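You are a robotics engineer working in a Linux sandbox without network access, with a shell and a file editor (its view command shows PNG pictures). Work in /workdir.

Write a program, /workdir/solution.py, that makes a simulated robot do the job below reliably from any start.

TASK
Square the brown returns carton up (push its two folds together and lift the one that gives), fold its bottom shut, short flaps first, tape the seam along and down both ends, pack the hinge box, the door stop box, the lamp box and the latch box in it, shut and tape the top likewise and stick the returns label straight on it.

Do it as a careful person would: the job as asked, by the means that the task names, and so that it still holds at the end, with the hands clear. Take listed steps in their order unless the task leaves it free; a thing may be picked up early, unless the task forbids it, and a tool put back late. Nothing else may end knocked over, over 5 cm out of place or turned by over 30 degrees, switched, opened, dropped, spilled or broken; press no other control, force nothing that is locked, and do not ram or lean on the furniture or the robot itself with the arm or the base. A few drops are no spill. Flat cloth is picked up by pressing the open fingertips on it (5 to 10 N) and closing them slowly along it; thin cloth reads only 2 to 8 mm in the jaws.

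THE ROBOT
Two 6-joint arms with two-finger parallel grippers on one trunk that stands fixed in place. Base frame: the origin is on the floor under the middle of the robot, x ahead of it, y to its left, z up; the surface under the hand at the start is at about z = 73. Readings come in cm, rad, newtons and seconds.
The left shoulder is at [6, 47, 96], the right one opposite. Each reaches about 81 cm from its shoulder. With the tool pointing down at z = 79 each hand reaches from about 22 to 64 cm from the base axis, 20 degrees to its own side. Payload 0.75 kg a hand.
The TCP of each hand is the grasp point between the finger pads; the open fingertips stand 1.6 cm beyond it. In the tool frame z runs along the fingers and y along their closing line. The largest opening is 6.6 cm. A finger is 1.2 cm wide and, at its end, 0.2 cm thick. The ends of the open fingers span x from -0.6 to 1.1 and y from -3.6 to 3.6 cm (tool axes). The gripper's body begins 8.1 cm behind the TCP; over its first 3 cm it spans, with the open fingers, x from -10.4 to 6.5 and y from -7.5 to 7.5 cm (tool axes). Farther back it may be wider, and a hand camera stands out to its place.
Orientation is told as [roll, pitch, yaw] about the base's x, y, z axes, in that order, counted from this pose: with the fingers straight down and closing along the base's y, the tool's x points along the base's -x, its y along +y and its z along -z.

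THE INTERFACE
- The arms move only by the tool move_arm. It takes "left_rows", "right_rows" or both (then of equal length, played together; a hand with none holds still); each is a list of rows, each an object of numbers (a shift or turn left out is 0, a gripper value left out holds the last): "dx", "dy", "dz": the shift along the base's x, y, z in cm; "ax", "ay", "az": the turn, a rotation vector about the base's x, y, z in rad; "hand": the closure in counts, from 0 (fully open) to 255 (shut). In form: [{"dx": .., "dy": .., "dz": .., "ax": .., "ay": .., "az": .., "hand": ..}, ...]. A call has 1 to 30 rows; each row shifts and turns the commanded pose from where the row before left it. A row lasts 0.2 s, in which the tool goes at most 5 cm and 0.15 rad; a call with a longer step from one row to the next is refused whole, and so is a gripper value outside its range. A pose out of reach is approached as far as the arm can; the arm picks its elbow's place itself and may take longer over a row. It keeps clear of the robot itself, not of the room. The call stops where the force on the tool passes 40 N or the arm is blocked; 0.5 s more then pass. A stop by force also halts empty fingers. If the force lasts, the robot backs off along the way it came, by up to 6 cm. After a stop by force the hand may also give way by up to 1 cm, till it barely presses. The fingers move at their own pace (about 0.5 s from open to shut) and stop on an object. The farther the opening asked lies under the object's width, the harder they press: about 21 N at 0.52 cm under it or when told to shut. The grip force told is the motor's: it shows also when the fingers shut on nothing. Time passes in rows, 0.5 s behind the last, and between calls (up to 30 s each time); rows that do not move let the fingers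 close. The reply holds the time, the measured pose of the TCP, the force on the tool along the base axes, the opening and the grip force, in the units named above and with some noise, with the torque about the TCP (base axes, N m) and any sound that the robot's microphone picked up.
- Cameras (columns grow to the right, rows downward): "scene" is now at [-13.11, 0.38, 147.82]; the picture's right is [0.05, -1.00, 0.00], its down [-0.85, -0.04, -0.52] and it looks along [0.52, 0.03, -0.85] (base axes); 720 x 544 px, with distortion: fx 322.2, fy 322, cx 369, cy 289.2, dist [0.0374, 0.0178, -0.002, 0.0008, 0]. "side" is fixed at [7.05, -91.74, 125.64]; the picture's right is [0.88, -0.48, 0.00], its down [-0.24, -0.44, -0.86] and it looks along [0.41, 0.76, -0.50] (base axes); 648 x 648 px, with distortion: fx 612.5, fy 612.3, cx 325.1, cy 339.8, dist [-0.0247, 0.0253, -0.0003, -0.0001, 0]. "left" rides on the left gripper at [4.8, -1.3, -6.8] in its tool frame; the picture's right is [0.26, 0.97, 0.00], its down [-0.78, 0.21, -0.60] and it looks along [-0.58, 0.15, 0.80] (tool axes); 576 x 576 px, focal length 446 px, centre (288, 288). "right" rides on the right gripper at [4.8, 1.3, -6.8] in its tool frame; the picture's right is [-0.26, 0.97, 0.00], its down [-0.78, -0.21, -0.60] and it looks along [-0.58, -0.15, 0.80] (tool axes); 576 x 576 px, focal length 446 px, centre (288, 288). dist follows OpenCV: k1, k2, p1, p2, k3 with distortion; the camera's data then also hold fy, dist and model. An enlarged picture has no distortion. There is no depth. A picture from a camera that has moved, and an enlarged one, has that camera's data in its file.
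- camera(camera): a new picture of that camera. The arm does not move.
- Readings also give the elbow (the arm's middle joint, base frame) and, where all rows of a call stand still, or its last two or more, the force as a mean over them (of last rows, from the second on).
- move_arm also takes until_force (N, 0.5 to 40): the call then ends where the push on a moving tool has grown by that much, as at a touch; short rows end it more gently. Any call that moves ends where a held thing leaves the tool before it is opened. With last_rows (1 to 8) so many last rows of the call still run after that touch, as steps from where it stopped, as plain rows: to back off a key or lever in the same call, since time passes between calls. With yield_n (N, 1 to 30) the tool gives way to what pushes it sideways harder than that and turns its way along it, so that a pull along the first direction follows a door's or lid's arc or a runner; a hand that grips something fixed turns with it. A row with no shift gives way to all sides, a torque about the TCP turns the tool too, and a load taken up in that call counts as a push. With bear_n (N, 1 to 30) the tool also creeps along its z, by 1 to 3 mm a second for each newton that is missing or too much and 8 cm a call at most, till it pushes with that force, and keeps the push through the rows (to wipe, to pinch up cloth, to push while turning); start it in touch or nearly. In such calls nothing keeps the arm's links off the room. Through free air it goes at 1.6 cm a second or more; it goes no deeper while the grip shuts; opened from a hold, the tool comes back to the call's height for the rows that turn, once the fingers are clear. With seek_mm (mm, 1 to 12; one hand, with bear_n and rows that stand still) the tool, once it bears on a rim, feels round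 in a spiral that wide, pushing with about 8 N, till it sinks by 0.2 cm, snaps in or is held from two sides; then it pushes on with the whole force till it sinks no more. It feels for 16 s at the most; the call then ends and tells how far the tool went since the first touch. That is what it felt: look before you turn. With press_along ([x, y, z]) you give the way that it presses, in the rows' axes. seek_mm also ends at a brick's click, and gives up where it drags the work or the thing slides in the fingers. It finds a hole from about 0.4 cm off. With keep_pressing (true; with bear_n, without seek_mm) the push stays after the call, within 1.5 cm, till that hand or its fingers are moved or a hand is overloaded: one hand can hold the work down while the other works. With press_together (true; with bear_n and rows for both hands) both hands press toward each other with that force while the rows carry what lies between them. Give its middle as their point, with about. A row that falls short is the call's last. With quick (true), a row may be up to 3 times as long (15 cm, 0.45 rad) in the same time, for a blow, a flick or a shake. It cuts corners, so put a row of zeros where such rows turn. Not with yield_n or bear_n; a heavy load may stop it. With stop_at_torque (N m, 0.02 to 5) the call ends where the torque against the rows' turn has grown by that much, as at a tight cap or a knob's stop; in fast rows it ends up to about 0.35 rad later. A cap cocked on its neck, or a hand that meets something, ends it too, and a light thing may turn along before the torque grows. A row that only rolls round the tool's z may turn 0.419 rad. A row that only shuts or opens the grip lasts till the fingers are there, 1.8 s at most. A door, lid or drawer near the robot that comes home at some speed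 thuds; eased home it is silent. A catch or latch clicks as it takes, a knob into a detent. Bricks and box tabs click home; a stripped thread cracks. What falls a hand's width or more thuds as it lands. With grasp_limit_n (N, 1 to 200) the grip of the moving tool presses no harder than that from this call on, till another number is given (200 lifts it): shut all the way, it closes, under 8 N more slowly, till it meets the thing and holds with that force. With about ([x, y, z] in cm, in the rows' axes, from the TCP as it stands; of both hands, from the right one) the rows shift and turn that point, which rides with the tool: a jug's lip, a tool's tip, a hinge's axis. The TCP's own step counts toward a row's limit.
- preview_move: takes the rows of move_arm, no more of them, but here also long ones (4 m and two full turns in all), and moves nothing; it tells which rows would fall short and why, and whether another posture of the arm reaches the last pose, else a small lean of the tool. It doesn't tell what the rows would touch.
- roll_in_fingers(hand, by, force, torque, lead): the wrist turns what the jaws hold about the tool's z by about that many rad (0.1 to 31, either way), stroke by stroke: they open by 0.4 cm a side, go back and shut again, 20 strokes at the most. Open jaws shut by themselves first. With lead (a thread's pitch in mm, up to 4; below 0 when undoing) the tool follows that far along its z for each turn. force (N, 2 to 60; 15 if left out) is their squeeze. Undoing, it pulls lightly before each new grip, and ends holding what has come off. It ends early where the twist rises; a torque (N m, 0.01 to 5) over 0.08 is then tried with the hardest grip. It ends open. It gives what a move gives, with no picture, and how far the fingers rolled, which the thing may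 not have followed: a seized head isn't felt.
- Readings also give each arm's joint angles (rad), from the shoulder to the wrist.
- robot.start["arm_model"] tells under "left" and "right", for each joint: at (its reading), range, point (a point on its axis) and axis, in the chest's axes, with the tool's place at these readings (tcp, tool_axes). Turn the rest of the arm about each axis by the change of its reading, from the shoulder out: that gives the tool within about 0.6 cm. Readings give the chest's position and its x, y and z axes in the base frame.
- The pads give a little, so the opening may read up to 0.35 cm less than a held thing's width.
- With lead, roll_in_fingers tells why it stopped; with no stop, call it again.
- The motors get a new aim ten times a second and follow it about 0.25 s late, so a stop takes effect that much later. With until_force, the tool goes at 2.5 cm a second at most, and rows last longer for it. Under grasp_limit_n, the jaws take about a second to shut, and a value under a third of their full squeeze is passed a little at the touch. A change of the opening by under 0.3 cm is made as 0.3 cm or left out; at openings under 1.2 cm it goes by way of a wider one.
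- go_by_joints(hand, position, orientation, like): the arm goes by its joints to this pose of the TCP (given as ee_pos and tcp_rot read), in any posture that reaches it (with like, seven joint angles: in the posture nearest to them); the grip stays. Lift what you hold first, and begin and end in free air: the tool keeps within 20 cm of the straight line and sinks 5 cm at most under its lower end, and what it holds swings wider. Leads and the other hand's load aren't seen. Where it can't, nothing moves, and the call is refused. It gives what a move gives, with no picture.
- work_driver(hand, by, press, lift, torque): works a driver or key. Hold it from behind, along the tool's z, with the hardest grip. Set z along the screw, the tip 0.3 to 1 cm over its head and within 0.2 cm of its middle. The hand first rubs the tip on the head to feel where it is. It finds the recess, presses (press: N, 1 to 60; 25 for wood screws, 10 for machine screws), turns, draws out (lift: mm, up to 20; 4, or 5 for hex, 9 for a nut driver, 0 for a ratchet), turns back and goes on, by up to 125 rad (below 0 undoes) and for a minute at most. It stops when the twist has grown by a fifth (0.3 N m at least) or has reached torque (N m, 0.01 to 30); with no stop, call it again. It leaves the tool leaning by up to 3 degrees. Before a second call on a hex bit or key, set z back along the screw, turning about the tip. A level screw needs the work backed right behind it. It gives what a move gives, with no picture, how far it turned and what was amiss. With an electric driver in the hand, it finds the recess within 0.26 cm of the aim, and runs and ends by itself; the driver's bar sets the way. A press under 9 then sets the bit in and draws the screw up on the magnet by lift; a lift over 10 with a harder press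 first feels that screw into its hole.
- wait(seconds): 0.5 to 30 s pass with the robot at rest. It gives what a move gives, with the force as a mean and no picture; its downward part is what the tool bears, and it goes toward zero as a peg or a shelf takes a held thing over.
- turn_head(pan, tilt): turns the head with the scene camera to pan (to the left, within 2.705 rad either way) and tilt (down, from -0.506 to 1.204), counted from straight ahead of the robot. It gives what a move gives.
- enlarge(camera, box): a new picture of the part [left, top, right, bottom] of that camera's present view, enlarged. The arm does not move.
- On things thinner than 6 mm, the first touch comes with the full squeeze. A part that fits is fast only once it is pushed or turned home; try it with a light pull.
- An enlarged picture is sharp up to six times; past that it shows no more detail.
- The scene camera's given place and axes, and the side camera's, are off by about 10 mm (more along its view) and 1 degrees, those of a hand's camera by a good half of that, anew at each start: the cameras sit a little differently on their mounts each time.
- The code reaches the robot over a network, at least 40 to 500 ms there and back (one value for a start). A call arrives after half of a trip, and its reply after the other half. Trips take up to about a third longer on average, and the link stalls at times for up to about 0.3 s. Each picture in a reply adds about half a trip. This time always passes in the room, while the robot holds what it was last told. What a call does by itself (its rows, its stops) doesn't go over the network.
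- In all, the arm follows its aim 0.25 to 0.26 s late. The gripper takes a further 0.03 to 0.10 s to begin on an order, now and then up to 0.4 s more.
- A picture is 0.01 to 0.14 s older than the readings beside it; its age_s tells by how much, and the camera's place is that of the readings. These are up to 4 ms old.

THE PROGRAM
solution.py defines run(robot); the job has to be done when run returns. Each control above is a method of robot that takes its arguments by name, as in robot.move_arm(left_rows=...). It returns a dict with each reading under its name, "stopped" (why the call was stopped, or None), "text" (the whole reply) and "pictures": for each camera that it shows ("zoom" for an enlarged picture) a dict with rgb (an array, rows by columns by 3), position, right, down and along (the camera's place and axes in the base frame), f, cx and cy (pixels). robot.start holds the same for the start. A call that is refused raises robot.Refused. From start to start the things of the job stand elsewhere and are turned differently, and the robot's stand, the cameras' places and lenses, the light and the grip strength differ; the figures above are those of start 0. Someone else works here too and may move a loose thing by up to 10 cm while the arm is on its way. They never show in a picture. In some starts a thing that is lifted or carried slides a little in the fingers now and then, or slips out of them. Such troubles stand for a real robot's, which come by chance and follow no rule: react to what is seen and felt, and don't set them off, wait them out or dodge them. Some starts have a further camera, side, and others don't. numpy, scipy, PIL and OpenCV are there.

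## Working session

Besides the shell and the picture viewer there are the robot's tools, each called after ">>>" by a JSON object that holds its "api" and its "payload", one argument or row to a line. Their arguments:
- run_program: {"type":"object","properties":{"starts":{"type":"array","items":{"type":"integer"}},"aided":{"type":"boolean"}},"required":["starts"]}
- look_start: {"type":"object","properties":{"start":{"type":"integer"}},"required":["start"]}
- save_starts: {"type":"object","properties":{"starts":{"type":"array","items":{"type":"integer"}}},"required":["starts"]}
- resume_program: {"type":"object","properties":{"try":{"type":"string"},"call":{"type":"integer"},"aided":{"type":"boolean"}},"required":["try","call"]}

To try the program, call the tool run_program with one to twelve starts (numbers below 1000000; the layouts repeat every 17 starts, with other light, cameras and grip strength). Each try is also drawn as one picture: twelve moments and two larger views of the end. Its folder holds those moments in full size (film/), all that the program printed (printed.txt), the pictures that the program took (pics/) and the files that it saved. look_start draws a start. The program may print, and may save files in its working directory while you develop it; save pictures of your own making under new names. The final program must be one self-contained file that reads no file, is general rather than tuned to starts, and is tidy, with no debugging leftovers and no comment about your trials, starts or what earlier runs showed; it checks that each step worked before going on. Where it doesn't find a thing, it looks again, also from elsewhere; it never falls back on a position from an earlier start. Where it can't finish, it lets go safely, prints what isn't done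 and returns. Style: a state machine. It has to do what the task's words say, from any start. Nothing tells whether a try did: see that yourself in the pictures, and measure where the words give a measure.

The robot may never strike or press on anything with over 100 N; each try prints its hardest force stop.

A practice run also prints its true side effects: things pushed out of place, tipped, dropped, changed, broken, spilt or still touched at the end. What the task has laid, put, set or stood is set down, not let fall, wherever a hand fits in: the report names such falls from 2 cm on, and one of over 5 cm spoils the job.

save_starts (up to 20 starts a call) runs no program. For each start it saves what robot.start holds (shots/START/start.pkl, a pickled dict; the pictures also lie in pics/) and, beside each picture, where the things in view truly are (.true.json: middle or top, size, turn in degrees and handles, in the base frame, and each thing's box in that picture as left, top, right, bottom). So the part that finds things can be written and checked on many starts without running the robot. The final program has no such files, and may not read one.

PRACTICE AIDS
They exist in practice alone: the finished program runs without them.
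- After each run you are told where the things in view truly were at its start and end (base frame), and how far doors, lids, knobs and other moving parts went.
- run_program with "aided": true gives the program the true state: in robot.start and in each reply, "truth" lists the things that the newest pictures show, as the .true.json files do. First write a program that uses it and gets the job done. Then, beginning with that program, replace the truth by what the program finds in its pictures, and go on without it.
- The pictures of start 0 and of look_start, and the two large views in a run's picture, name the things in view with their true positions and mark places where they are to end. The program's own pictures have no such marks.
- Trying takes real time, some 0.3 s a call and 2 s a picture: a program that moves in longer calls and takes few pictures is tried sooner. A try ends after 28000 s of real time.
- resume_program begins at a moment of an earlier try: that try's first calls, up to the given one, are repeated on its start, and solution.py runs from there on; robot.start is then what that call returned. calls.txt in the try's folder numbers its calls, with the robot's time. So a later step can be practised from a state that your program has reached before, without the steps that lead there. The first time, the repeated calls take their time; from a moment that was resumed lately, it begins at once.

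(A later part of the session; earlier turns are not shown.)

```bash
cd /workdir; cat src/e_job.py
```

```text
# ---------------------------------------------------------------- the job

FLAT = dict(roll=90, corner=2)
PINCH_X = 45.0
BOTTOM, TURNING, PACKING, TOP, LABELLING = range(5)


class Work:
    """What all steps share: the arms, the eyes, and what is known of the things."""

    def __init__(self, robot):
        self.arms = Arms(robot)
        self.eyes = Eyes(self.arms)
        self.mishaps = Trouble, robot.Refused, ValueError, IndexError, cv2.error
        self.carton = self.gun = self.gun_home = self.board = self.tray = self.label = None
        self.label_grasp = self.box_taken = None
        self.held = GUN_HELD.inverse()
        self.boxes, self.packed = {}, []
        self.stage, self.troubles = BOTTOM, 0
        self.squeeze, self.overbend, self.spread, self.lean = 20, 129, 15, 3.5
        self.gun_in_place, self.taped, self.label_off = True, False, False

    @property
    def home(self):
        """Where the carton is worked on: clear of the tape gun, and out of the boxes' way or in both hands' reach."""
        y, yaw = (-28, -57) if self.stage == PACKING else (-22, -55)
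        return Carton(38.5, max(y, self.gun_home.at(ROLL)[1] + 20.5), yaw)

    @property
    def at_open_end(self):
        """The state that works on the standing carton while its flaps are up."""
        return self.pack if self.stage == PACKING else self.fold_short_flaps

    def others(self, *without):
        """The blocks of everything on the bench but the carton."""
        blocks = [box for name, box in self.boxes.items() if name not in without]
        blocks += [standing(self.tray, TRAY)] + [self.board] * ("board" not in without)
        blocks += feeder_blocks(self.label)[:1 if "label" in without else 2]
        return blocks + ([] if self.gun is None or "gun" in without else gun_blocks(self.gun))

    def travel(self, hand, poses, *without, gently=False):
        self.arms.travel(hand, poses, self.others(*without) + self.carton.blocks(), gently)

    def park(self, *hands):
        for hand in hands or HANDS:
            if norm(self.arms.pose(hand).p - PARK[hand].p) > 3:
                self.travel(hand, PARK[hand])

    def look(self, **doubts):
        if self.taped or self.stage in (TURNING, LABELLING):
            doubts.update(flaps=0, corner=1)
        self.carton = self.eyes.carton(self.carton, **doubts)
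        return self.carton

    def find_gun(self):
        """The gun's home is where it was first seen, or where someone else has put it since."""
        self.gun = self.eyes.gun(self.gun, self.carton)
        if self.gun_home is None or self.gun_in_place and norm(self.gun.p - self.gun_home.p) > 3.5:
            self.gun_home = self.gun

    def find_box(self, name):
        self.boxes[name] = self.eyes.box(name, self.boxes.get(name), self.tray, self.carton, self.gun)
        return self.boxes[name]

    def is_skewed(self, below=85.5):
        return self.stage == BOTTOM and self.carton.corner < below

    def unmoved(self):
        """Makes sure that nobody has moved the carton while the arms were on their way."""
        before = self.carton
        if not self.look(place=5, yaw=10).lies_at(before, 1.0, 5):
            raise Trouble("the carton has been moved")

    def best(self, what, options, room, cost=lambda option: 0, enough=2.0):
        """The option that leaves the most room, up to enough, for the least cost."""
        worth, choice, gap = -np.inf, None, -np.inf
        for option in sorted(options, key=cost):
            if enough - cost(option) <= worth:
                break
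            left = room(option)
            if min(left, enough) - cost(option) > worth:
                worth, choice, gap = min(left, enough) - cost(option), option, left
        if gap < -0.8:
            raise Trouble(f"there is no room to {what}")
        return choice

    def shove(self, goal):
        """Pushes the standing carton toward a place, with the fingertips on one of its walls."""
        arms, now, others = self.arms, self.carton, self.others()

        def fingers(way, side, along, hand, skew, tilt):
            walls = [c.wall(side) for c in way]
            poses = [tip(w.at((along, 1.5, 0.6)), tool(azimuth(-w.R[:, 2]) + skew, tilt)) for w in walls]
            return [poses[0].shifted(3 * walls[0].R[:, 2])] + poses

        def room(option):
            poses, hand = fingers(*option), option[3]
            return min(arms.room(hand, poses, others, 0), arms.room(hand, poses[:1], now.blocks(), 0),
                       gap_between(outline(option[0][-1].blocks()), others))

        def cost(option):
            end = option[0][-1]
            return 0.5 * np.hypot(end.x - goal.x, end.y - goal.y) + 0.17 * abs(end.yaw - goal.yaw) + abs(option[4]) / 90

        pushes = [(now.pushed(side, along, distance), side, along) for side in range(4)
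                  for along in np.linspace(-0.4, 0.4, 9) * SPAN[side] for distance in (2, 4, 6, 8, 10, 12)]
        option = self.best("push the carton", [(*push, *how) for push in pushes for how in
                                               itertools.product(HANDS[::-1], (0, 40, -40), (35, 55))], room, cost, 1.5)
        poses, hand = fingers(*option), option[3]
        arms.grip(hand, 0)
        self.travel(hand, poses)
        self.unmoved()
        arms.glide(**{hand: poses[1:]}, step=1)
        arms.glide(**{hand: poses[-1].back(4)})
        self.carton = option[0][-1]
        self.park(hand)


class Opening(Work):
    """From the flat carton to a square tube that stands with its bottom flaps up."""

    def fold_poses(self, carton):
        """The left fingertips as a stop at the left fold, and the right ones beside the right fold."""
        middle = level(carton.pose.p, BENCH) - 2 * carton.m
        return (tip(middle - 21.4 * carton.e, tool(carton.yaw + 10, 28, 90)),
                tip(middle + 22.1 * carton.e + 0.2 * Z, tool(carton.yaw + 180, 9, 180)))

    def opening_room(self, carton):
        stop, pusher = self.fold_poses(carton)
        others = self.others("board")
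        return min(self.arms.room(LEFT, [stop.shifted(2 * carton.e), stop], others, 0),
                   self.arms.room(RIGHT, [pusher], others), gap_between(outline(carton.blocks()), others))

    def drag_poses(self, carton):
        """Fingertips on the flat carton: the left ones near its left corner, the right ones beyond its middle."""
        middle = level(carton.pose.p, BENCH + 1.0)
        return {LEFT: tip(middle - 16 * carton.e - 9 * carton.m, tool(carton.yaw + 25, 12)),
                RIGHT: tip(middle + 3 * carton.e, tool(carton.yaw + 120, 4))}

    def drag_flat(self):
        """Draws the flat carton to where both hands get at its folds; it takes two hands to turn it."""
        arms, now = self.arms, self.look(place=5, yaw=10)
        start, others = self.drag_poses(now), self.others()

        def room(place):
            left = [start[LEFT], self.drag_poses(place)[LEFT]]
            return min(self.opening_room(place), np.inf if place.yaw == now.yaw else arms.room(LEFT, left, others, 0))

        places = [now.but(x=x, y=y, yaw=yaw) for x in np.arange(PINCH_X, 35, -2) for y in np.arange(-36, -2, 1.5)
                  for yaw in (now.yaw, -90)[:1 + (abs(now.yaw + 90) > 4)]]
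        goal = self.best("open the carton", places, room,
                         lambda c: 0.07 * (PINCH_X - c.x) + 0.02 * abs(c.yaw + 90) + 0.02 * abs(c.y - now.y), 1.8)
        if room(now) > min(room(goal), 1.6) - 0.5 or now.lies_at(goal, 0.7, 3):
            return self.open_up
        end = self.drag_poses(goal)
        if goal.yaw == now.yaw:
            del start[LEFT]
        for hand in start:
            arms.grip(hand, 0)
            self.travel(hand, [start[hand].shifted(5 * Z), start[hand], end[hand]])
        self.unmoved()
        arms.reach(**{hand: pose.shifted(0.8 * Z) for hand, pose in start.items()})
        height = {hand: arms.press(hand, pose, -8 * Z).p[2] for hand, pose in start.items()}
        arms.glide(**{h: Push(Pose(level(end[h].p, height[h]), end[h].R), -9 * Z)
                      for h in start}, step=1, twist=0.04)
        arms.glide(**{hand: arms.pose(hand).shifted(6 * Z) for hand in start})
        self.carton = goal
        self.park()
        return self.drag_flat

    def open_up(self):
        """Pushes the two folds together and lifts the right one, which gives."""
        arms, carton = self.arms, self.carton
        stop, pusher = self.fold_poses(carton)
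        e = carton.e
        arms.grip(LEFT, 0)
        arms.grip(RIGHT, JAW)
        self.travel(LEFT, [stop.shifted(9 * Z), stop, stop.shifted(2 * e)])
        self.travel(RIGHT, [pusher.shifted(9 * Z), pusher, pusher.shifted(-13 * e + 16 * Z)])
        self.unmoved()
        arms.reach(left=stop.shifted(0.8 * Z), right=pusher.shifted(0.8 * Z))
        stop = arms.press(LEFT, stop, -4 * Z)
        pusher = arms.press(RIGHT, pusher, -4 * Z).shifted(0.3 * Z)
        arms.glide(right=pusher.shifted(0.5 * Z))
        arms.reach(right=pusher, tolerance=0.1)
        arms.glide(left=Push(stop, -5 * Z + 4 * e), right=pusher.shifted(-2 * e), step=0.5)
        squeeze, self.squeeze = -self.squeeze * e, min(self.squeeze + 3, 26)
        pusher = arms.press(RIGHT, pusher.shifted(-2 * e), squeeze, within=4)
        swing = [pusher.shifted(WIDE * ((cos(a) - 1) * e + sin(a) * Z)) for a in range(80)]
        arms.glide(right=[Push(swing[a], squeeze) for a in (3, 6, 10, 14)], step=0.3)
        arms.glide(right=[Push(swing[a], squeeze * max(0, 1 - (a - 14) / 24)) for a in range(20, 45, 6)], step=1)
        if arms.error(RIGHT) @ e > -2:
            arms.glide(right=swing[50:75:6], step=1)
            arms.glide(right=[swing[a].shifted((74 - a) / 22 * e) for a in range(66, 10, -8)], step=1.5)
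        else:
            arms.glide(right=[Push(swing[a], -5 * e) for a in (26, 14, 2)] + [swing[2].shifted(2 * e)], step=1)
        arms.glide(left=stop.shifted(-0.5 * e + 10 * Z), right=swing[18].shifted(3 * e + 9 * Z))
        self.carton = carton.but(corner=15)
        self.park()
        if self.look(place=2, yaw=5, corner=12).corner < 10:
            raise Trouble("the carton has not opened")
        return self.push_out

    def raised_edge(self, carton):
        """The point on the free edge of the far flap that lies abreast of the carton's middle."""
        flap = carton.flap(FAR)
        return flap.at((flap.local(carton.pose.p)[0], FLAP / 2, 0))

    def push_out(self):
        """Pushes the half-open carton away from the platform, so that the hand fits in between."""
        now = self.carton
        goal = now.but(x=PINCH_X + 0.5, y=now.y + (PINCH_X - now.x) * now.m[1])
        if now.x > PINCH_X - 1.1:
            return self.stand_up
        start, end = (tip(self.raised_edge(c) + 1.5 * c.e - 1.1 * c.m - 1.5 * Z, tool(c.yaw + 90, 0))
                      for c in (now, goal))
        start = start.shifted(-1.2 * now.m)
        self.arms.grip(RIGHT, JAW)
        self.travel(RIGHT, [start.shifted(6 * Z), start, end])
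        self.arms.reach(right=[start, end], step=1, twist=0.04)
        self.arms.glide(right=[end.shifted(-now.m), end.shifted(-now.m + 7 * Z)])
        self.carton = goal
        self.park(RIGHT)
        self.look(place=3, yaw=8, corner=5)
        return self.push_out

    def flap_pinch(self, carton, along, tilt, side=FAR):
        """The right hand holding a long flap of the standing carton from above."""
        return Pose(carton.flap(side).at((along, 2.9, 0)), tool(carton.yaw + 90, tilt, -90))

    def stand_up_way(self, stood, skew):
        """The right hand's way under the far flap, up with the carton and down to where it stands."""
        carton = self.carton
        edge, m = self.raised_edge(carton), carton.m
        R, skewed = tool(carton.yaw + 90, 40, -90), turn(Y, skew)
        under = [tip(edge + ahead * m + up * Z, R @ skewed, -np.sign(R[2, 1])) for ahead, up in
                 ((-1.2, 6), (-1.2, -1.1), (1.8, -3.3), (2.5, 1.6))]
        hanging = Pose(level(carton.pose.p, 103) - 1.3 * m, tool(carton.yaw + 90, 5, -90) @ skewed)
        rise = [(under[-1].toward(hanging, f), sin(75 * f) / sin(75)) for f in np.linspace(0.2, 1, 5)]
        rise = [Pose(level(pose.p, under[-1].p[2] + share * (103 - under[-1].p[2])), pose.R) for pose, share in rise]
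        down = self.flap_pinch(stood, carton.wall(FAR).local(edge)[0], -10)
        return under, rise, [Pose(down.p, down.R @ skewed)]

    def stand_up(self):
        """Pinches the far flap, lifts the carton by it and stands it on its top flaps."""
        arms, stood = self.arms, self.home.but(corner=26, far=-12)
        skew = self.best("take the far flap", (0, 15, 28), lambda s: 6 * arms.leeway(RIGHT, sum(self.stand_up_way(stood, s), [])),
                         lambda s: s / 80)
        under, rise, (down,) = self.stand_up_way(stood, skew)
        arms.grip(RIGHT, JAW)
        self.travel(RIGHT, under + rise + [down])
        self.unmoved()
        arms.glide(right=under[1:3], step=1.5)
        arms.glide(right=under[3], step=1)
        if not 0.05 < arms.grip(RIGHT, 0) < 1.5:
            raise Trouble("the far flap is not in the fingers")
        arms.glide(right=rise, step=1.5, twist=0.06)
        arms.glide(right=[down.shifted(3.5 * Z), down], step=1, twist=0.05)
        self.carton = stood
        if abs(self.look(place=3, yaw=10, corner=12, roll=12).roll) > 30:
            raise Trouble("the carton does not stand")
        arms.grip(RIGHT, 2.5)
        arms.reach(right=self.flap_pinch(self.look(place=2, yaw=5, corner=6, roll=8, flaps=10), 2, -3), step=1)
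        return self.pinch_far_flap

    def wall_push(self, carton, how, gap=0.0):
        """The shut left fingers on the left wall."""
        wall, (skew, tilt, roll) = carton.wall(LEFT_END), how
        R = tool(carton.yaw + (carton.corner - 100) / 2 + skew, tilt, roll)
        return Push(tip(wall.at((-3, 2.8, 0.5 + gap)), R), -3 * wall.R[:, 2] * (gap <= 0))

    def take_far_flap(self):
        arms, carton = self.arms, self.carton
        pinch = self.flap_pinch(carton, 2, 3)
        way = [raised(RIGHT, pinch, 5), pinch, self.flap_pinch(carton.at_place_of(self.home), 2, 0)]
        if not arms.postures_for(RIGHT, way, False):
            self.shove(carton.at_place_of(self.home))
            return self.at_open_end
        arms.grip(RIGHT, 4)
        self.travel(RIGHT, way)
        self.unmoved()
        arms.reach(right=pinch)
        return self.pinch_far_flap

    def pinch_far_flap(self):
        if self.arms.grip(RIGHT, 0) < 0.05:
            raise Trouble("the far flap is not in the fingers")
        return self.square_up

    def push_left_wall(self, along):
        """Pushes the left wall past square, further each time, while the right hand holds the far flap."""
        arms, now, others = self.arms, self.carton, self.others()
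        way = [now.but(corner=a) for a in np.linspace(now.corner, self.overbend, 9)]
        after = now.but(corner=np.clip(self.overbend - 45, now.corner, 90))
< truncated lines 297-413 >
...eld down")
        return self.crease_right_flap

    def crease_right_flap(self):
        """Pinches the right flap toward its wall, so that it springs back no further than level."""
        arms, carton = self.arms, self.carton
        above, low, astride = (tip(carton.lid.at((s, 0, z)), tool(carton.yaw + 180, 5, 90))
                               for s, z in ((10.5, 9), (10.5, -2.85), (11.5, -2.85)))
        arms.grip(RIGHT, JAW)
        self.travel(RIGHT, [raised(RIGHT, above, 0), low])
        arms.reach(right=above.shifted(-3 * Z))
        arms.glide(right=[Push(low, -4 * Z), Push(astride, -2 * Z)], step=1.5)
        for opening in (1.7, 1.1, JAW):
            arms.grip(RIGHT, opening)
        arms.glide(right=astride.shifted(9 * Z), step=3)
        self.carton = carton.but(right=88)
        return self.fold_far_flap

    def right_finger(self, s, t, z, lean=-11):
        """The shut right fingers at a point of the lid; they lean to reach beyond the far flap, or to clear the near one."""
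        return tip(self.carton.lid.at((s, t, z)), turn(self.carton.e, lean) @ tool(self.carton.yaw + 180, 17))

    def fold_far_flap(self):
        """The right hand pushes the far flap shut while the left one keeps the carton from sliding."""
        arms, carton = self.arms, self.carton
        behind = max(carton.lid.local(carton.flap(FAR).at((0, FLAP / 2, 0)))[1], 8.7) + 2.4
        s = next((s for s in (-4.5, -3, -1.5) if reaches(RIGHT, self.right_finger(s, behind + 1.5, 6.3, 16))), 0)
        arms.grip(RIGHT, 0)
        self.travel(RIGHT, [self.right_finger(s, behind + 1.5, 6.3, 16), self.right_finger(s, 2.4, 0.2)])
        carton = self.look(place=2, yaw=5, corner=3, flaps=12)
        if carton.right < 82:
            return self.crease_right_flap
        m = carton.m
        arms.bias[LEFT] *= 0.5
        arms.reach(self.cage(97, -9.1, 3), self.right_finger(s, behind, 5.5, 14), step=1)
        way = ((9, 5.5, 1, 0), (7, 5.3, 3, 1), (5, 4.8, 4, 3), (2.8, 3.3, 3, 6), (2.4, 1.5, 1, 7))
        arms.glide([self.cage(97, -9.1, 3, inward) for _, _, inward, _ in way],
                   [Push(self.right_finger(s, t, z, 2 * t - 10), -inward * m - down * Z) for t, z, inward, down in way], step=1)
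        arms.glide(self.cage(97, -9.1, 2), Push(self.right_finger(s, 2.4, 0.2), -12 * Z), step=1)
        arms.glide(left=[self.cage(92, -10.2), self.cage(60).pose, self.left_finger(-9, -10.4, 6)])
        self.carton = carton.but(far=88, left=88)
        if self.look(place=3, yaw=8, corner=3, flaps=15).far < 75:
            raise Trouble("the far flap has not folded")
        return self.fold_near_flap

    def hold_far_flap(self):
        """Presses the half-open far flap shut again, and brings the left hand before the near one."""
        arms = self.arms
        if not self.look(place=5, yaw=10).lies_at(self.home, 3.5, 9):
            self.shove(self.carton.at_place_of(self.home))
            return self.hold_far_flap
        above, down = self.right_finger(-2, 3.5, 8), self.right_finger(-2, 2.4, 0.2)
        arms.grip(RIGHT, 0)
        self.travel(RIGHT, [above, down])
        self.unmoved()
        arms.glide(right=Push(down, -12 * Z), step=0.8)
        self.carton = self.carton.but(far=88, left=88, right=88)
        arms.grip(LEFT, JAW)
        self.travel(LEFT, [self.left_finger(-9, -10.8, 12), self.left_finger(-9, -10.8, 6)])
        return self.fold_near_flap

    def fold_near_flap(self):
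        """The left hand pushes the near flap shut, and ends with a finger on each long flap."""
        arms, m = self.arms, self.carton.m
        s = min(self.carton.lid.local(arms.pose(RIGHT).p)[0] - 5, -6.5)
        way = ((-8, 5.5, 2, 0), (-6.5, 5.2, 4, 1), (-5, 4.5, 4, 3), (-3.8, 3.4, 2, 5), (-3.3, 2.0, 0, 7))
        arms.reach(left=self.left_finger(s, -10, 5.8))
        arms.track(LEFT, [Push(self.left_finger(s, t, z), inward * m - down * Z) for t, z, inward, down in way], tries=1)
        arms.bias[LEFT] *= 0.5
        arms.glide(left=Push(self.left_finger(s, -3.3, 0.6), -15 * Z), step=1)
        arms.rise(RIGHT, 10)
        self.carton = self.carton.but(near=88, far=88)
        self.park(RIGHT)
        return self.check_long_flaps

    def check_long_flaps(self):
        carton = self.look(place=2, yaw=6, corner=3, flaps=15)
        if min(carton.near, carton.far) < 82:
            raise Trouble("the long flaps are not shut")
        if self.can_tape() and abs(carton.lid.local(self.arms.pose(LEFT).at(1.6 * Z))[1]) < 1.9:
            return self.fetch_gun
        self.arms.rise(LEFT, 9)
        self.carton = carton.but(near=55, far=55)
        return self.hold_long_flaps

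    def hold_long_flaps(self):
        """Presses the half-open long flaps shut with the left hand, once the carton stands where it can be taped."""
        arms, carton = self.arms, self.look(place=5, yaw=10, corner=3, flaps=20)
        if not self.can_tape():
            self.park()
            self.shove(carton.at_place_of(self.home))
            return self.hold_long_flaps
        above, down = (self.left_finger(-9.5, -3.3, z) for z in (8, 0.6))
        arms.grip(LEFT, JAW)
        self.travel(LEFT, [above, down])
        self.unmoved()
        arms.reach(left=above.toward(down, 0.35))
        arms.glide(left=Push(down, -15 * Z), step=0.8)
        arms.settle(LEFT, tolerance=0.6, free=Z)
        self.carton = carton.but(near=88, far=88)
        return self.check_long_flaps


GUN_GRASP = Pose(np.array([4.8, 0, -0.4]), tool(0, 35, 180))
GUN_HELD = Pose(np.array([4.7, 0, -0.4]), tool(0, 48, 180))
GUN_LAID = Pose(np.array([4.7, 0, -0.2]), tool(0, 42, 180))
FINGERTIP = 10  # newtons that one fingertip may press with, without digging into the card
TAPE_END, TAPE_DROP = LONG / 2 + CARD + ROLLER_RADIUS, 5.8
TAPE_TOP = CARD / 2 + ROLLER_RADIUS
TAPE_WAY = ((TAPE_END + 4, -2, 70), (TAPE_END, -TAPE_DROP, 70), (TAPE_END, 2, 70), (3, 2, 76), (-12, 2, 100),
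            (-13, 2, 150), (-TAPE_END, -TAPE_DROP, 150))
TAPE_AWAY = ((-TAPE_END - 1.5, -TAPE_DROP, 150), (-TAPE_END - 1.5, 3, 146), (-8, 10, 110), (4, 12, 85))


class Taping(Work):
    """Tapes the seam with the gun in the right hand, from the right end to the left one."""

    def fetch_gun(self):
        arms = self.arms
        self.find_gun()
        grasp = self.gun @ GUN_GRASP
        arms.grip(RIGHT, JAW)
        self.travel(RIGHT, [grasp.back(9), grasp, grasp.shifted(24 * Z)])
        if norm(self.eyes.gun(self.gun, self.carton).p - self.gun.p) > 1:
            raise Trouble("the tape gun has been moved")
        arms.reach(right=grasp.back(3))
        arms.reach(right=grasp)
        if not 1.2 < arms.grip(RIGHT, 0) < 2.6:
            raise Trouble("the tape gun's handle is not in the fingers")
        self.gun_in_place = False
        self.hold_gun(GUN_HELD.inverse())
        arms.glide(right=grasp.shifted(10 * Z), step=0.6)
        arms.glide(right=grasp.shifted(24 * Z), step=1.5)
        return self.return_gun if self.taped else self.tape_right_end

    def hold_gun(self, held):
        self.gun, self.held = None, held
        self.arms.carry(RIGHT, np.c_[held.at(GUN_BALLS[:, :3]), GUN_BALLS[:, 3]], held.at(GUN_MIDDLE), GUN_WEIGHT)

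    def check_gun(self, droop=2.5):
        """Sees how the gun sits in the fingers."""
        if self.arms.opening(RIGHT) < 1.0:
            raise Trouble("the tape gun has slipped out")
        hand = self.arms.pose(RIGHT)
        self.hold_gun(hand.inverse() @ self.eyes.held_gun(hand @ self.held, droop))

    def can_tape(self):
        """Whether the gun reaches both ends of the carton where it stands, and the left hand its flaps."""
        ways = {RIGHT: [self.roller(*stop).pose for stop in TAPE_WAY + TAPE_AWAY], LEFT: [self.left_finger(-9.5, -3.3, 0.6)]}
        return (self.carton.lies_at(self.home, 4.5, 14) and reaches(LEFT, self.steadying(-10, 7, 40, 75, 0))
                and all(self.arms.leeway(hand, way) > 0.15 for hand, way in ways.items()))

    def roller(self, s, z, lean, along=0.0, down=0.0):
        """The roller over a point of the seam, pushing; lean is the gun's slope, 90 with its head straight down."""
        lid = self.carton.lid
        head = -cos(lean) * lid.R[:, 0] - sin(lean) * Z
        gun = placing(ROLLER, lid.at((s, 0, z)), np.stack([head, np.cross(-lid.R[:, 1], head), -lid.R[:, 1]], 1))
        return Push(gun @ self.held.inverse(), along * lid.R[:, 0] - down * Z, gun.at(ROLLER))

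    def draw_tape(self, first, again, trouble):
        """Takes the roller along a way, and back and forth deeper each time till tape is heard being drawn.

        The ways are made for a depth, which takes up the play of the gun in the fingers; gives the depth that served.
        """
        for depth in np.arange(0, 3.1, 0.6):
            self.arms.heard()
            self.arms.glide(right=(again if depth else first)(depth), step=0.6)
            if "rip" in self.arms.heard():
                return depth
        raise Trouble(f"the tape has not caught on the {trouble}")

    def roll_along(self, *stops):
        """Presses the roller on the seam at the first stop and rolls through the others, steering back at each."""
        arms, (s, lean) = self.arms, stops[0]
        push = self.roller(s, TAPE_TOP, lean, 0, 5)
        top = TAPE_TOP + arms.press(RIGHT, *push).p[2] - push.pose.p[2]
        for leg in zip(stops, stops[1:]):
            def way(depth):
                return [self.roller(s, top - depth / 3, lean, -1, 5) for s, lean in leg]

            arms.steer(RIGHT, self.carton.m)
            top -= self.draw_tape(lambda depth: way(depth)[1:], way, "top") / 3
            self.check_gun()
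        return top

    def rub_wall(self, end, lean, depth, heights):
        """Rubs tape on an end wall through the heights, from the last of which it goes back; gives the depth."""
        def way(more):
            return [self.roller(end * (TAPE_END - depth - more), z, lean, -2.5 * end) for z in heights]

        return depth + self.draw_tape(way, way, "wall")

    def tape_right_end(self):
        """Starts the tape low on the right wall and draws it up, over the edge and along the first part of the seam."""
        arms = self.arms
        self.travel(RIGHT, [self.roller(*stop).pose for stop in TAPE_WAY], gently=True)
        before = self.look(place=1, yaw=3, corner=1, flaps=2)
        for gap, droop in ((3, 8), (1.5, 2.5)):
            self.check_gun(droop)
            arms.reach(right=self.roller(TAPE_END + gap, -3.5, 70))
        depth = self.rub_wall(1, 70, 0.6, (-3.5, -TAPE_DROP))
        depth = self.rub_wall(1, 70, depth + 0.3, (-TAPE_DROP, -3, 0))
        arms.glide(right=[self.roller(TAPE_END - min(depth, 1.5), TAPE_TOP + 1.2, 70), self.roller(11, TAPE_TOP + 1.2, 72)], step=0.6)
        if not self.look(place=2, yaw=4, corner=1, flaps=2).lies_at(before, 4, 10):
            raise Trouble("the tape gun has pushed the carton away")
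        self.check_gun()
        arms.reach(right=self.roller(10.8, TAPE_TOP + 1.2, 72), step=0.8)
        self.roll_along((10.8, 72), (7, 74), (3, 76))
        self.look(place=2, yaw=4, corner=1, flaps=2)
        return self.tape_left_end

    def steadying(self, s, t, skew, tilt, roll):
        return tip(self.carton.lid.at((s, t, 0.3)), tool(self.carton.yaw - skew, tilt, roll))

    def steady(self, other):
        """Moves the left fingertips onto the far flap, clear of the other arm, and presses the carton down."""
        arms, carton = self.arms, self.carton
        spots = itertools.product((-6, -8, -10), (5.8, 7), (50, 35, 65), (55, 65, 45, 75), (-90, 0, 90))
        blocks = self.others()

        def room(how):
            pose = self.steadying(*how)
            return min(arms.room(LEFT, [pose.shifted(4 * Z), pose], blocks, 0, other),
                       arms.room(LEFT, [pose.shifted(Z)], carton.blocks(), 0) + 1)

        how = self.best("steady the carton", [how for how in spots if reaches(LEFT, self.steadying(*how))], room,
                        lambda how: (how[1] - 5.8) / 4 + abs(how[3] - 55) / 60 + abs(how[4]) / 300, 1.4)
        spot = self.steadying(*how)
        arms.rise(LEFT, 5)
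        arms.grip(LEFT, 0)
        self.travel(LEFT, [spot.shifted(4 * Z), spot])
        arms.reach(left=spot.shifted(Z))
        arms.press(LEFT, spot, -FINGERTIP * (1 if how[4] else 1.5) * Z)

    def tape_left_end(self):
        """Draws the tape along the rest of the seam, round the left edge and down the left wall."""
        arms = self.arms
        self.steady(arms.swept(RIGHT, [self.roller(*stop).pose for stop in TAPE_WAY[4:] + TAPE_AWAY]))
        self.look(place=2, yaw=4, corner=1, flaps=2)
        self.check_gun()
        top = self.roll_along((3, 76), (-2, 84), (-7, 92), (-11.8, 100))
        arms.glide(right=[self.roller(-12, top + 1, 105), self.roller(-12.5, top + 1.2, 150)], twist=0.07)
        self.check_gun()
        arms.reach(right=[self.roller(-TAPE_END - 1, z, 150) for z in (top, -0.8)], step=1)
        depth = self.rub_wall(-1, 150, 0.5, (-0.5, -2.5))
        self.rub_wall(-1, 150, depth + 0.5, (-1.5, -TAPE_DROP))
        self.carton, self.taped = self.carton.but(near=89, far=89), True
        arms.glide(right=[self.roller(*stop) for stop in TAPE_AWAY], step=1.5)
        arms.glide(left=arms.goal[LEFT].pose, step=0.5)
        arms.rise(LEFT, 6)
        self.park(LEFT)
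        return self.return_gun

    def put_gun_back(self):
        arms = self.arms
        laid = self.gun_home @ GUN_LAID
        self.travel(RIGHT, [laid.shifted(14 * Z), laid], gently=True)
        self.check_gun(6)
        off = level(self.gun_home.at(ROLL) - (laid @ self.held).at(ROLL))
        laid = laid.shifted(off)
        arms.reach(right=laid.shifted(4 * Z), step=1.5)
        arms.glide(right=Push(laid, -GUN_WEIGHT * Z), step=0.5)
        arms.carry(RIGHT)
        arms.grip(RIGHT, JAW)
        self.gun = self.gun_home
        arms.glide(right=[laid.back(3), laid.back(9).shifted(5 * Z)])
        self.park(RIGHT)

    def gun_is_back(self):
        self.find_gun()
        off = self.gun_home.inverse() @ self.gun
        self.gun_in_place = norm(off.at(GUN_MIDDLE) - GUN_MIDDLE) < 3.5 and abs(azimuth(off.R[:, 0])) < 18
        return self.gun_in_place

    def return_gun(self):
        self.put_gun_back()
        return self.check_tape if self.gun_is_back() else self.fetch_gun

    def check_tape(self):
        """Looks along the seam and at the left wall from the head, and at the right wall with the right hand."""
        arms, carton = self.arms, self.look(place=3, yaw=8)
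        viewpoint = tip(carton.lid.at((LONG / 2 + 9, 0, 4)), tool(carton.yaw + 180, 25))
        self.travel(RIGHT, viewpoint)
        right_end = self.eyes.taped_end(carton)
        self.park(RIGHT)
        self.taped = False
        if not (right_end and self.eyes.taped_seam(carton)):
            raise Trouble("the tape has a gap")
        self.stage += 1
        return self.peel_label if self.stage == LABELLING else self.lay_on_side
```

```bash
cd /workdir; cat src/g_main.py; sed -n 1,349p src/f_job.py
```

```text
MOST_VISITS, MOST_TROUBLES = 16, 24
LEFT_TO_DO = ("squaring the carton up and shutting and taping its bottom", "turning it over", "packing the boxes",
              "shutting and taping its top", "sticking the label on")


class Job(Opening, Shutting, Taping, Turning, Packing, Labelling):
    """The state machine: each state does one step, checks it and names the next state."""

    def survey(self):
        for hand in HANDS:
            self.arms.travel(hand, PARK[hand], UNSEEN)
        self.eyes.calibrate()
        return self.take_in

    def take_in(self):
        self.carton = self.eyes.find_flat_carton()
        self.find_things()
        self.board = board_block(self.gun)
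        return self.drag_flat

    def find_things(self):
        self.find_gun()
        for name in BOXES:
            if name not in self.packed:
                self.find_box(name)
        self.tray = self.eyes.tray(self.tray or tray_under(self.boxes.values()))
        if not self.label_off:
            self.label = self.eyes.label(self.label, self.carton)

    def withdraw(self, hand):
        """Draws a hand a little way back from whatever it touches."""
        arms, pose = self.arms, self.arms.pose(hand)
        arms.take_stock(hand)
        if 0.05 < arms.opening(hand) < 1 and not len(arms.load[hand]):
            arms.grip(hand, 3)
        space = Space(hand, arms.carried(hand), FURNITURE + self.others() + self.carton.blocks())
        away = unit(level(pose.p - self.carton.pose.p))
        starts = pose.back(4), pose.shifted(4 * Z), pose.shifted(3 * away), pose.shifted(-3 * away)
        ways = [[start, raised(hand, start, 8, arms.posture(hand))] for start in starts]

        def cramped(way):
            postures = follow(hand, arms.posture(hand), way)
            if postures is None or joint_room(postures).min() < -0.03:
                return np.inf
            return np.maximum(1 - space.gaps(postures)[1], 0).sum((1, 2)).mean()

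        way = min(ways, key=cramped)
        if np.isfinite(cramped(way)) and space.room(arms.posture(hand)) < 3:
            arms.move(**{hand: way}, step=1, until_force=25)

    def clear_hands(self):
        """Puts down what the hands hold and takes them away."""
        arms = self.arms
        if self.gun is None and arms.opening(RIGHT) > 1:
            self.park(LEFT)
            self.put_gun_back()
        for hand in HANDS:
            if len(arms.load[hand]) and self.stage == PACKING and arms.opening(hand) > 2:
                self.put_box_back(hand)
            arms.carry(hand)
        self.park()

    def recover(self):
        """Frees the hands, and goes on from how things are seen to stand."""
        if self.board is None:
            return self.take_in if self.eyes.calibrated else self.survey
        self.withdraw(RIGHT)
        self.withdraw(LEFT)
        if self.label_off and len(self.arms.load[LEFT]):
            return self.lay_label
        self.clear_hands()
        rolls = (0,) if self.stage >= TOP else (0, 90, -90, 180)
        self.carton = self.eyes.carton_anyhow(self.carton, rolls, self.stage in (BOTTOM, TOP))
        if self.stage == PACKING and self.box_taken and abs(self.carton.roll) < 45:
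            self.look_inside()
            self.park(RIGHT)
        self.find_things()
        return self.next_step()

    def next_step(self):
        carton = self.carton
        lying = abs(abs(carton.roll) - 90) < 45
        if self.stage == LABELLING:
            return self.press_label if self.label_off else self.peel_label
        if self.stage == PACKING and abs(carton.roll) > 135:
            self.carton, self.stage = carton.turned_over(), TURNING
        elif self.stage == TURNING and lying:
            self.carton, self.stage = carton.turned_over(), PACKING
        elif self.stage == BOTTOM and not -45 < carton.roll < 135:
            self.carton = carton.turned_over()
        if self.stage == TURNING:
            return self.lay_on_side
        if lying:
            return self.set_upright if carton.corner > 55 else self.push_out if carton.corner > 10 else self.drag_flat
        if self.stage == PACKING:
            return self.pack
        if self.taped:
            return self.check_tape if self.gun_is_back() else self.fetch_gun
        if min(carton.near, carton.far) > 35:
            return self.hold_long_flaps
        return self.hold_far_flap if carton.far > 35 else self.fold_short_flaps

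    def step(self, state):
        try:
            return state()
        except self.mishaps as trouble:
            print(f"{state.__name__}: {trouble}")
            self.troubles += 1
            return self.recover

    def give_up(self):
        print("Not done:", "; ".join(LEFT_TO_DO[self.stage:]) + ".")
        try:
            if self.board is not None:
                self.withdraw(RIGHT)
                self.withdraw(LEFT)
                self.clear_hands()
        except self.mishaps as trouble:
            print(f"The hands are not clear: {trouble}")


def run(robot):
    job, visits = Job(robot), Counter()
    state = job.survey
    while state:
        visits[state.__name__, job.stage] += 1
        if job.troubles > MOST_TROUBLES or max(visits.values()) > MOST_VISITS:
            return job.give_up()
        state = job.step(state)


SQUEEZE = Pose(np.array([0, -4.5, -5.3]), np.eye(3))


class Turning(Work):
    """Turns the taped carton over in two quarter turns."""

    def end_hold(self, hand, twist, gap=0.0):
        """A hand's fingertips square on its end wall, in the frame between the two hands."""
        sign, az = (-1, 0) if hand == LEFT else (1, 180)
        return tip(sign * (LONG / 2 + CARD + gap) * X, turn(X, twist) @ tool(az, 84))

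    def lying(self, carton):
        return carton.but(x=PINCH_X, roll=-90)

    def quarter_turn(self, carton):
        """The frames between the hands from where the carton stands to where it lies."""
        start, end = carton.lid @ SQUEEZE, self.lying(carton).lid @ SQUEEZE
        return [start] + [start.toward(end, f).shifted(6 * Z) for f in np.linspace(0, 1, 7)] + [end]

    def best_twist(self, hand, way):
        """The room that a hand has on the way in its best twist, and that twist."""
        blocks, best = self.others(), (-99, 0)
        for twist in (75, 90, 45, 0, -30):
            poses = [way[0] @ self.end_hold(hand, twist, 3)] + [f @ self.end_hold(hand, twist) for f in way]
            best = max(best, (self.arms.room(hand, poses + [poses[-1].back(3)], blocks, 4), twist))
            if best[0] > 1.5:
                break
        return best

    def turning_room(self, carton):
        way = self.quarter_turn(carton)
        rim = way[0].local(outline(carton.blocks()))
        return min(gap_between(np.concatenate([f.at(rim) for f in way]), self.others() + FURNITURE[1:]),
                   *(self.best_twist(hand, way)[0] for hand in HANDS))

    def lay_on_side(self):
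        """Both hands take the carton between them and lay it down with its open end toward the robot."""
        arms, carton = self.arms, self.look(place=5, yaw=10)
        places = [carton.but(x=43.5, y=self.home.y + aside, yaw=yaw) for yaw in (-86, -92) for aside in (2, -1, 5)]
        goal = self.best("turn the carton", places, self.turning_room, enough=1.3)
        if self.turning_room(carton) < min(self.turning_room(goal), 1.3) - 0.7 and not carton.lies_at(goal, 1, 3):
            self.shove(goal)
            return self.lay_on_side
        way = self.quarter_turn(carton)
        twist = {hand: self.best_twist(hand, way)[1] for hand in HANDS}
        for hand in HANDS:
            arms.grip(hand, 4)
            self.travel(hand, [way[0] @ self.end_hold(hand, twist[hand], 3)]
                        + [f @ self.end_hold(hand, twist[hand]) for f in way])
        self.unmoved()
        way = self.quarter_turn(self.carton)
        arms.reach(**{hand: way[0] @ self.end_hold(hand, twist[hand], 0.8) for hand in HANDS})
        arms.carry_between([way[0]] * 9, 7)
        if abs(norm(arms.pose(LEFT).p - arms.pose(RIGHT).p) - LONG - 2 * CARD - 3.2) > 1.8:
            raise Trouble("the carton is not between the hands")
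        arms.carry_between(way[:1] + between(way[0], way[1:-1], 0.8, 0.09), 7)
        self.carton, self.stage = self.lying(self.carton).turned_over(), PACKING
        down = Pose(level(arms.middle(), way[-1].p[2] - 0.7), way[-1].R)
        arms.carry_between([Pose(arms.middle(), down.R).toward(down, f) for f in np.linspace(0, 1, 12)], 7)
        arms.glide(**{hand: arms.pose(hand).back(4) for hand in HANDS})
        self.park()
        return self.set_upright

    def lift_by_flap(self, carton, skew, roll):
        """The right hand's way from before the upper flap of the lying carton to where it has stood the carton up."""
        def edge(c):
            return Pose(c.flap(FAR).at((0, FLAP / 2, 0)), c.pose.R)

        stood = carton.but(roll=0, far=0).at_place_of(self.home)
        start, end = edge(carton), edge(stood)
        pinch = tip(start.p + 2.6 * carton.m, tool(carton.yaw + 90 + skew, 90, roll))
        held = start.inverse() @ pinch.turned(carton.e, -15, pinch.p)
        turning = [(start.toward(end, f), edge(carton.toward(stood, f)).p[2]) for f in np.linspace(0.15, 1, 7)]
        hang = [Pose(level(pose.p, height + 2.8), pose.R) @ held for pose, height in turning]
        return [(start @ held).back(5), start @ held] + hang + [end @ held]

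    def best_lift(self, carton):
        blocks, best = self.others(), (-99, None)
        for skew, roll in itertools.product((-15, -30, 0, -45), (-90, 90)):
            way = self.lift_by_flap(carton, skew, roll)
            best = max(best, (self.arms.room(RIGHT, way, blocks, 4) - 1, way), key=lambda b: b[0])
            if best[0] > 1.5:
                break
        return best

    def set_upright(self):
        """Pinches the upper flap, lets the carton hang by it and sets it down with its open end up."""
        arms, carton = self.arms, self.look(place=5, yaw=10, roll=15, flaps=10)
        if abs(carton.roll - 90) > 20:
            raise Trouble("the carton does not lie on its side")
        room, way = self.best_lift(carton)
        if room < -1.8:
            raise Trouble("there is no room to stand the carton up")
        arms.grip(RIGHT, 4)
        self.travel(RIGHT, way)
        self.unmoved()
        arms.reach(right=way[1])
        if arms.grip(RIGHT, 0) < 0.05:
            raise Trouble("the upper flap is not in the fingers")
        arms.glide(right=way[2:-1], step=1.5, twist=0.07)
        arms.reach(right=way[-1], step=0.7)
        self.carton = carton.but(roll=0).at_place_of(self.home)
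        arms.grip(RIGHT, 4)
        arms.rise(RIGHT, 6)
        self.park(RIGHT)
        if abs(self.look(place=4, yaw=10, roll=10, flaps=15).roll) > 10:
            raise Trouble("the carton does not stand upright")
        return self.pack


SLOTS = ((0.7, 1, 5), (-6.6, 1, 28), (-6.6, -1, 28), (0.7, -1, 5))
SLOT_ROLL, BOX_GRIP = 16, 10


class Packing(Work):
    """Packs the boxes with the right hand; the left one brings them within its reach."""

    @property
    def due(self):
        return next(name for name in BOXES if name not in self.packed)

    def box_grasp(self, box, flip, tilt, along=0.0):
        foot = box.pose.p[2] - box.half[2]
        up = max(2.4 if foot < BENCH + 0.2 else 2.9, 2 * box.half[2] - 1.8)
        return Pose(level(box.pose.at(along * X), foot + up), tool(azimuth(box.pose.R[:, 0]) + flip, tilt))

    def grasp_room(self, hand, grasp):
        blocks = self.others(self.due) + self.carton.blocks()
        return self.arms.room(hand, [grasp.shifted(8 * Z), grasp], blocks, self.box_opening())

    def box_opening(self):
        return min(2 * self.boxes[self.due].half[1] + 1.8, JAW)

    def right_grasp(self, box):
        """The room for the right hand's better grasp of a box, and that grasp."""
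        grasps = [self.box_grasp(box, flip, SLOTS[len(self.packed)][2]) for flip in (0, 180)]
        return max(((self.grasp_room(RIGHT, grasp), grasp) for grasp in grasps), key=lambda b: b[0])

    def pack(self):
        if len(self.packed) == len(BOXES):
            self.stage = TOP
            return self.fold_short_flaps
        if not self.look(place=3, yaw=8, flaps=8).lies_at(self.home, 3.5, 10):
            return self.take_far_flap
        if max(self.carton.near, self.carton.far) > 3.5:
            return self.spread_flap
        return self.stow if self.right_grasp(self.find_box(self.due))[0] > 0.5 else self.hand_over

    def pick_box(self, hand, grasp):
        arms, name = self.arms, self.due
        box = self.boxes[name]
        arms.grip(hand, self.box_opening())
        self.travel(hand, [grasp.shifted(8 * Z), grasp])
        seen = self.eyes.box_below(hand, name, box)
        if seen is None or norm(seen.pose.p - box.pose.p) > 0.9:
            raise Trouble(f"the {name} has been moved")
        arms.reach(**{hand: grasp.shifted(3.5 * Z)})
        arms.reach(**{hand: grasp}, step=1)
        if abs(arms.grip(hand, 0, BOX_GRIP) - 2 * box.half[1] + 0.15) > 0.5:
            raise Trouble(f"the {name} is not in the fingers")
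        arms.carry(hand, [*grasp.local(box.pose.p), 3.5])
        self.box_taken = grasp
        arms.glide(**{hand: grasp.shifted(8 * Z)}, step=1.5)

    def put_box(self, hand, pose, gap):
        arms = self.arms
        if arms.opening(hand) < 2 * self.boxes[self.due].half[1] - 0.7:
            raise Trouble(f"the {self.due} has slipped out")
        arms.glide(**{hand: pose.shifted(Z)}, step=1.2, until_force=22)
        arms.settle(hand)
        arms.glide(**{hand: Push(pose, -2 * Z)}, step=0.4)
        arms.grip(hand, arms.opening(hand) + gap)
        arms.carry(hand)

    def put_box_back(self, hand):
        self.travel(hand, [self.box_taken.shifted(7 * Z), self.box_taken], self.due, gently=True)
        self.put_box(hand, self.box_taken, 2)
        self.arms.glide(**{hand: self.box_taken.shifted(8 * Z)})

    def hand_over(self):
        """Sets the box down between the tray and the carton, where the right hand can take it as it needs to."""
        arms, name = self.arms, self.due
        box = self.boxes[name]

        def leant(lean, *how):
            grasp = self.box_grasp(box, *how)
            return grasp.turned(box.pose.R[:, 0], lean, grasp.p)

        hand, lean, *how = self.best(
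            f"take the {name}", list(itertools.product(HANDS, (0, 9, -9), (0, 180), (22, 10, 0, 36), (0, 1, -1))),
            lambda o: self.grasp_room(o[0], leant(*o[1:])), lambda o: abs(o[1]) / 20 + abs(o[4]) / 4 + abs(o[3] - 22) / 100, 0.8)
        held, blocks = box.pose.inverse() @ leant(0, *how), self.others(name) + self.carton.blocks()
        spots = [block((x, y, BENCH + box.half[2]), 2 * box.half, az - how[0] + (0 if hand == LEFT else 180))
                 for x in np.arange(32, 48, 2.5) for y in np.arange(-9, 12, 2.5) for az in (-60, -85, -110)]
        spot = self.best(f"set the {name} down", [s for s in spots if gap_between(outline([s]), blocks) > 1.5],
                         lambda s: min(self.grasp_room(hand, s.pose @ held), self.right_grasp(s)[0]),
                         lambda s: 0.03 * norm(s.pose.p[:2] - (34, 0)), 1.5)
        put = spot.pose @ held
        self.pick_box(hand, leant(lean, *how))
        self.travel(hand, [put.shifted(7 * Z), put], name, gently=True)
        self.put_box(hand, put, 2)
        self.boxes[name] = spot
        arms.glide(**{hand: put.shifted(8 * Z)})
        self.park(hand)
        return self.pack

    def way_in(self, box, grasp):
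        """The right hand's way down between the flaps: it leans, so that its body stays in the middle."""
        carton, (along, side, tilt) = self.carton, SLOTS[len(self.packed)]
        R = turn(carton.e, side * SLOT_ROLL) @ tool(carton.yaw + 180, tilt)
        up = grasp.p[2] - box.pose.p[2] + box.half[2]
        height = BENCH + 2 * CARD + up * cos(SLOT_ROLL) + box.half[1] * sin(SLOT_ROLL)
        seat = Pose(level(carton.pose.p + along * carton.e + 9.4 * (R[:, 2] @ carton.m) * carton.m, height), R)
        edges = np.array([carton.flap(f).at((0, FLAP / 2, 0)) for f in (NEAR, FAR)]).mean(0)
        off = (edges - carton.pose.p) @ carton.m
        low, high = np.sort([seat.at((3, y, -8.1))[2] for y in (-7.5, 7.5)])
        steps = ((0, BENCH + 22 + up - height), (0.8, edges[2] + 1.2 - low), (0.8, edges[2] - 1.3 - low),
                 (-0.8, edges[2] + 1 - high), (-0.8, edges[2] - 1.3 - high))
        return [seat.shifted((off + side * aside) * carton.m + rise * Z) for aside, rise in steps] + [seat]

    def stow(self):
        arms, name = self.arms, self.due
        box = self.boxes[name]
        grasp = self.right_grasp(box)[1]
        self.pick_box(RIGHT, grasp)
        self.travel(RIGHT, self.way_in(box, grasp), name, gently=True)
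        self.look(place=3, yaw=8, flaps=6)
        way = self.way_in(box, grasp)
        arms.reach(right=way[0])
        arms.glide(right=way[1:-1], step=1.2, until_force=22)
        self.put_box(RIGHT, way[-1], 1.3)
        arms.glide(right=way[-2::-1], step=1.5)
        self.look_inside()
        if name not in self.packed:
            raise Trouble(f"the {name} is not in the carton")
        self.park(RIGHT)
        return self.pack

    def look_inside(self):
        """Sees from above which boxes are in the carton."""
        lid = self.carton.lid
        self.arms.grip(RIGHT, JAW)
        self.travel(RIGHT, raised(RIGHT, tip(lid.at((6, 0, 12)), tool(self.carton.yaw + 180, 0)), 0))
        self.packed = self.eyes.contents(self.carton)
        self.boxes = {name: box for name, box in self.boxes.items() if name not in self.packed}


LABEL_ACROSS, LABEL_BITE = -3.9, 1.5
FACE = CARD / 2 + 0.1


class Labelling(Work):
    """Peels the label with the left hand, lays it on the near top flap and presses it on."""

    def label_poses(self, skew, roll):
        """The left hand pinching the label's free edge on the feeder, and holding it over its place."""
        R = tool(0, 58, roll) @ turn(Y, skew)
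        bite = (LABEL_BITE - LABEL[0] / 2) * X
        return self.label @ tip(bite, R), self.carton.lid @ tip(bite + (-0.3, LABEL_ACROSS, FACE + 1.2), R)

    def label_room(self, option):
        pinch, lay = self.label_poses(*option)
        blocks = self.others("label")
        return min(self.arms.room(LEFT, [pinch.back(4), pinch.back(2), pinch.shifted(12 * Z)], blocks + self.carton.blocks(), 3),
                   self.arms.room(LEFT, [lay.shifted(10 * Z), lay, lay.shifted(-5 * self.carton.e)], blocks, 0))

    def peel_label(self):
        arms = self.arms
        self.label = self.eyes.label(self.label, self.carton)
        self.label_grasp = self.best("take the label", list(itertools.product((0, 15, -15, 30, -30), (90, -90))),
                                     self.label_room, lambda option: abs(option[0]) / 60, 1)
        pinch, _ = self.label_poses(*self.label_grasp)
        before = pinch.shifted(-4 * self.label.R[:, 0] + 1.5 * Z)
        arms.grip(LEFT, 3)
        self.travel(LEFT, [before, pinch, pinch.shifted(12 * Z)])
        arms.reach(left=pinch.shifted(-2.5 * self.label.R[:, 0]))
        arms.reach(left=pinch, step=0.7)
        arms.grip(LEFT, 0)
        arms.glide(left=pinch.shifted(12 * Z), step=0.5)
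        arms.carry(LEFT, [(0, 0, 5, 4.5), (0, 0, 9, 4.5)])
        self.label_off = True
        return self.lay_label

    def dab(self, s, t, z=0.0):
        return tip(self.carton.lid.at((s, LABEL_ACROSS + t, FACE + z)), tool(self.carton.yaw + 180, 8))

    def label_error(self):
        """The label's pose as seen from where it is to lie on the carton, or None if it is not there."""
        place = self.carton.lid @ Pose(np.array([0, LABEL_ACROSS, FACE]), np.eye(3))
        seen = self.eyes.loose_label(place)
        return seen and place.inverse() @ seen

    def lower_label(self):
        """Lets the label's far end down on the carton, and lifts and turns it till it lies straight."""
        arms = self.arms
        lay = self.label_poses(*self.label_grasp)[1]
        for last in (False, False, True):
            arms.reach(left=lay.shifted(9 * Z), step=1)
            arms.reach(left=lay, step=0.7)
            error = self.label_error()
            if error is None and self.eyes.loose_label(self.label):
                arms.carry(LEFT)
                self.label_off = False
                raise Trouble("the label has stayed on the feeder")
            if last or error is None or abs(azimuth(error.R[:, 0])) < 2.5 and abs(error.p[1]) < 0.6:
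                return lay
            arms.glide(left=lay.shifted(9 * Z), step=0.7)
            middle = self.carton.lid.at(error.p + LABEL_ACROSS * Y)
            lay = lay.turned(Z, -azimuth(error.R[:, 0]), middle).shifted(-self.carton.lid.R @ level(error.p))

    def lay_label(self):
        """The right hand pins the label's far end down before the left one lets go of the near end."""
        arms = self.arms
        lay = self.label_poses(*self.label_grasp)[1]
        self.travel(LEFT, [lay.shifted(11 * Z), lay], "label", gently=True)
        e = self.look(place=3, yaw=8).e
        lay = self.lower_label()
        arms.carry(LEFT)
        arms.grip(RIGHT, 0)
        self.travel(RIGHT, [self.dab(4, 0, 6), self.dab(4, 0)], "label")
        arms.reach(right=self.dab(4, 0, 1))
        arms.press(RIGHT, self.dab(4, 0), -7 * Z)
        arms.grip(LEFT, 1.7)
        arms.glide(left=lay.shifted(-5 * e + 0.5 * Z), step=0.5)
        arms.glide(left=lay.shifted(-10 * e + 8 * Z))
        arms.glide(right=self.dab(4, 0, 2))
        self.park(LEFT)
        return self.press_label

    def press_label(self):
        """Dabs the label on: along its middle first, and then along both edges."""
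        arms = self.arms
        if norm(arms.pose(RIGHT).p - self.dab(0, 0).p) > 10:
            self.travel(RIGHT, [self.dab(2, 0, 6), self.dab(2, 0)], "label")
        for opening, stations in ((0, (2, 0, -2, -4.5)), (5.2, (-4.5, -2.2, 0, 2.2, 4.5))):
            arms.grip(RIGHT, opening)
            for s in stations:
                arms.glide(right=[self.dab(s, 0, 1.5), self.dab(s, 0, 0.5)], step=1.5)
                arms.press(RIGHT, self.dab(s, 0), -6 * Z)
                arms.glide(right=self.dab(s, 0, 1.5))
        arms.rise(RIGHT, 6)
        self.park()
        self.look(place=2, yaw=5)
        error = self.label_error()
        if error is None or abs(azimuth(error.R[:, 0])) > 6:
            print("Not done: the label does not lie straight on the carton.")
        return None
```

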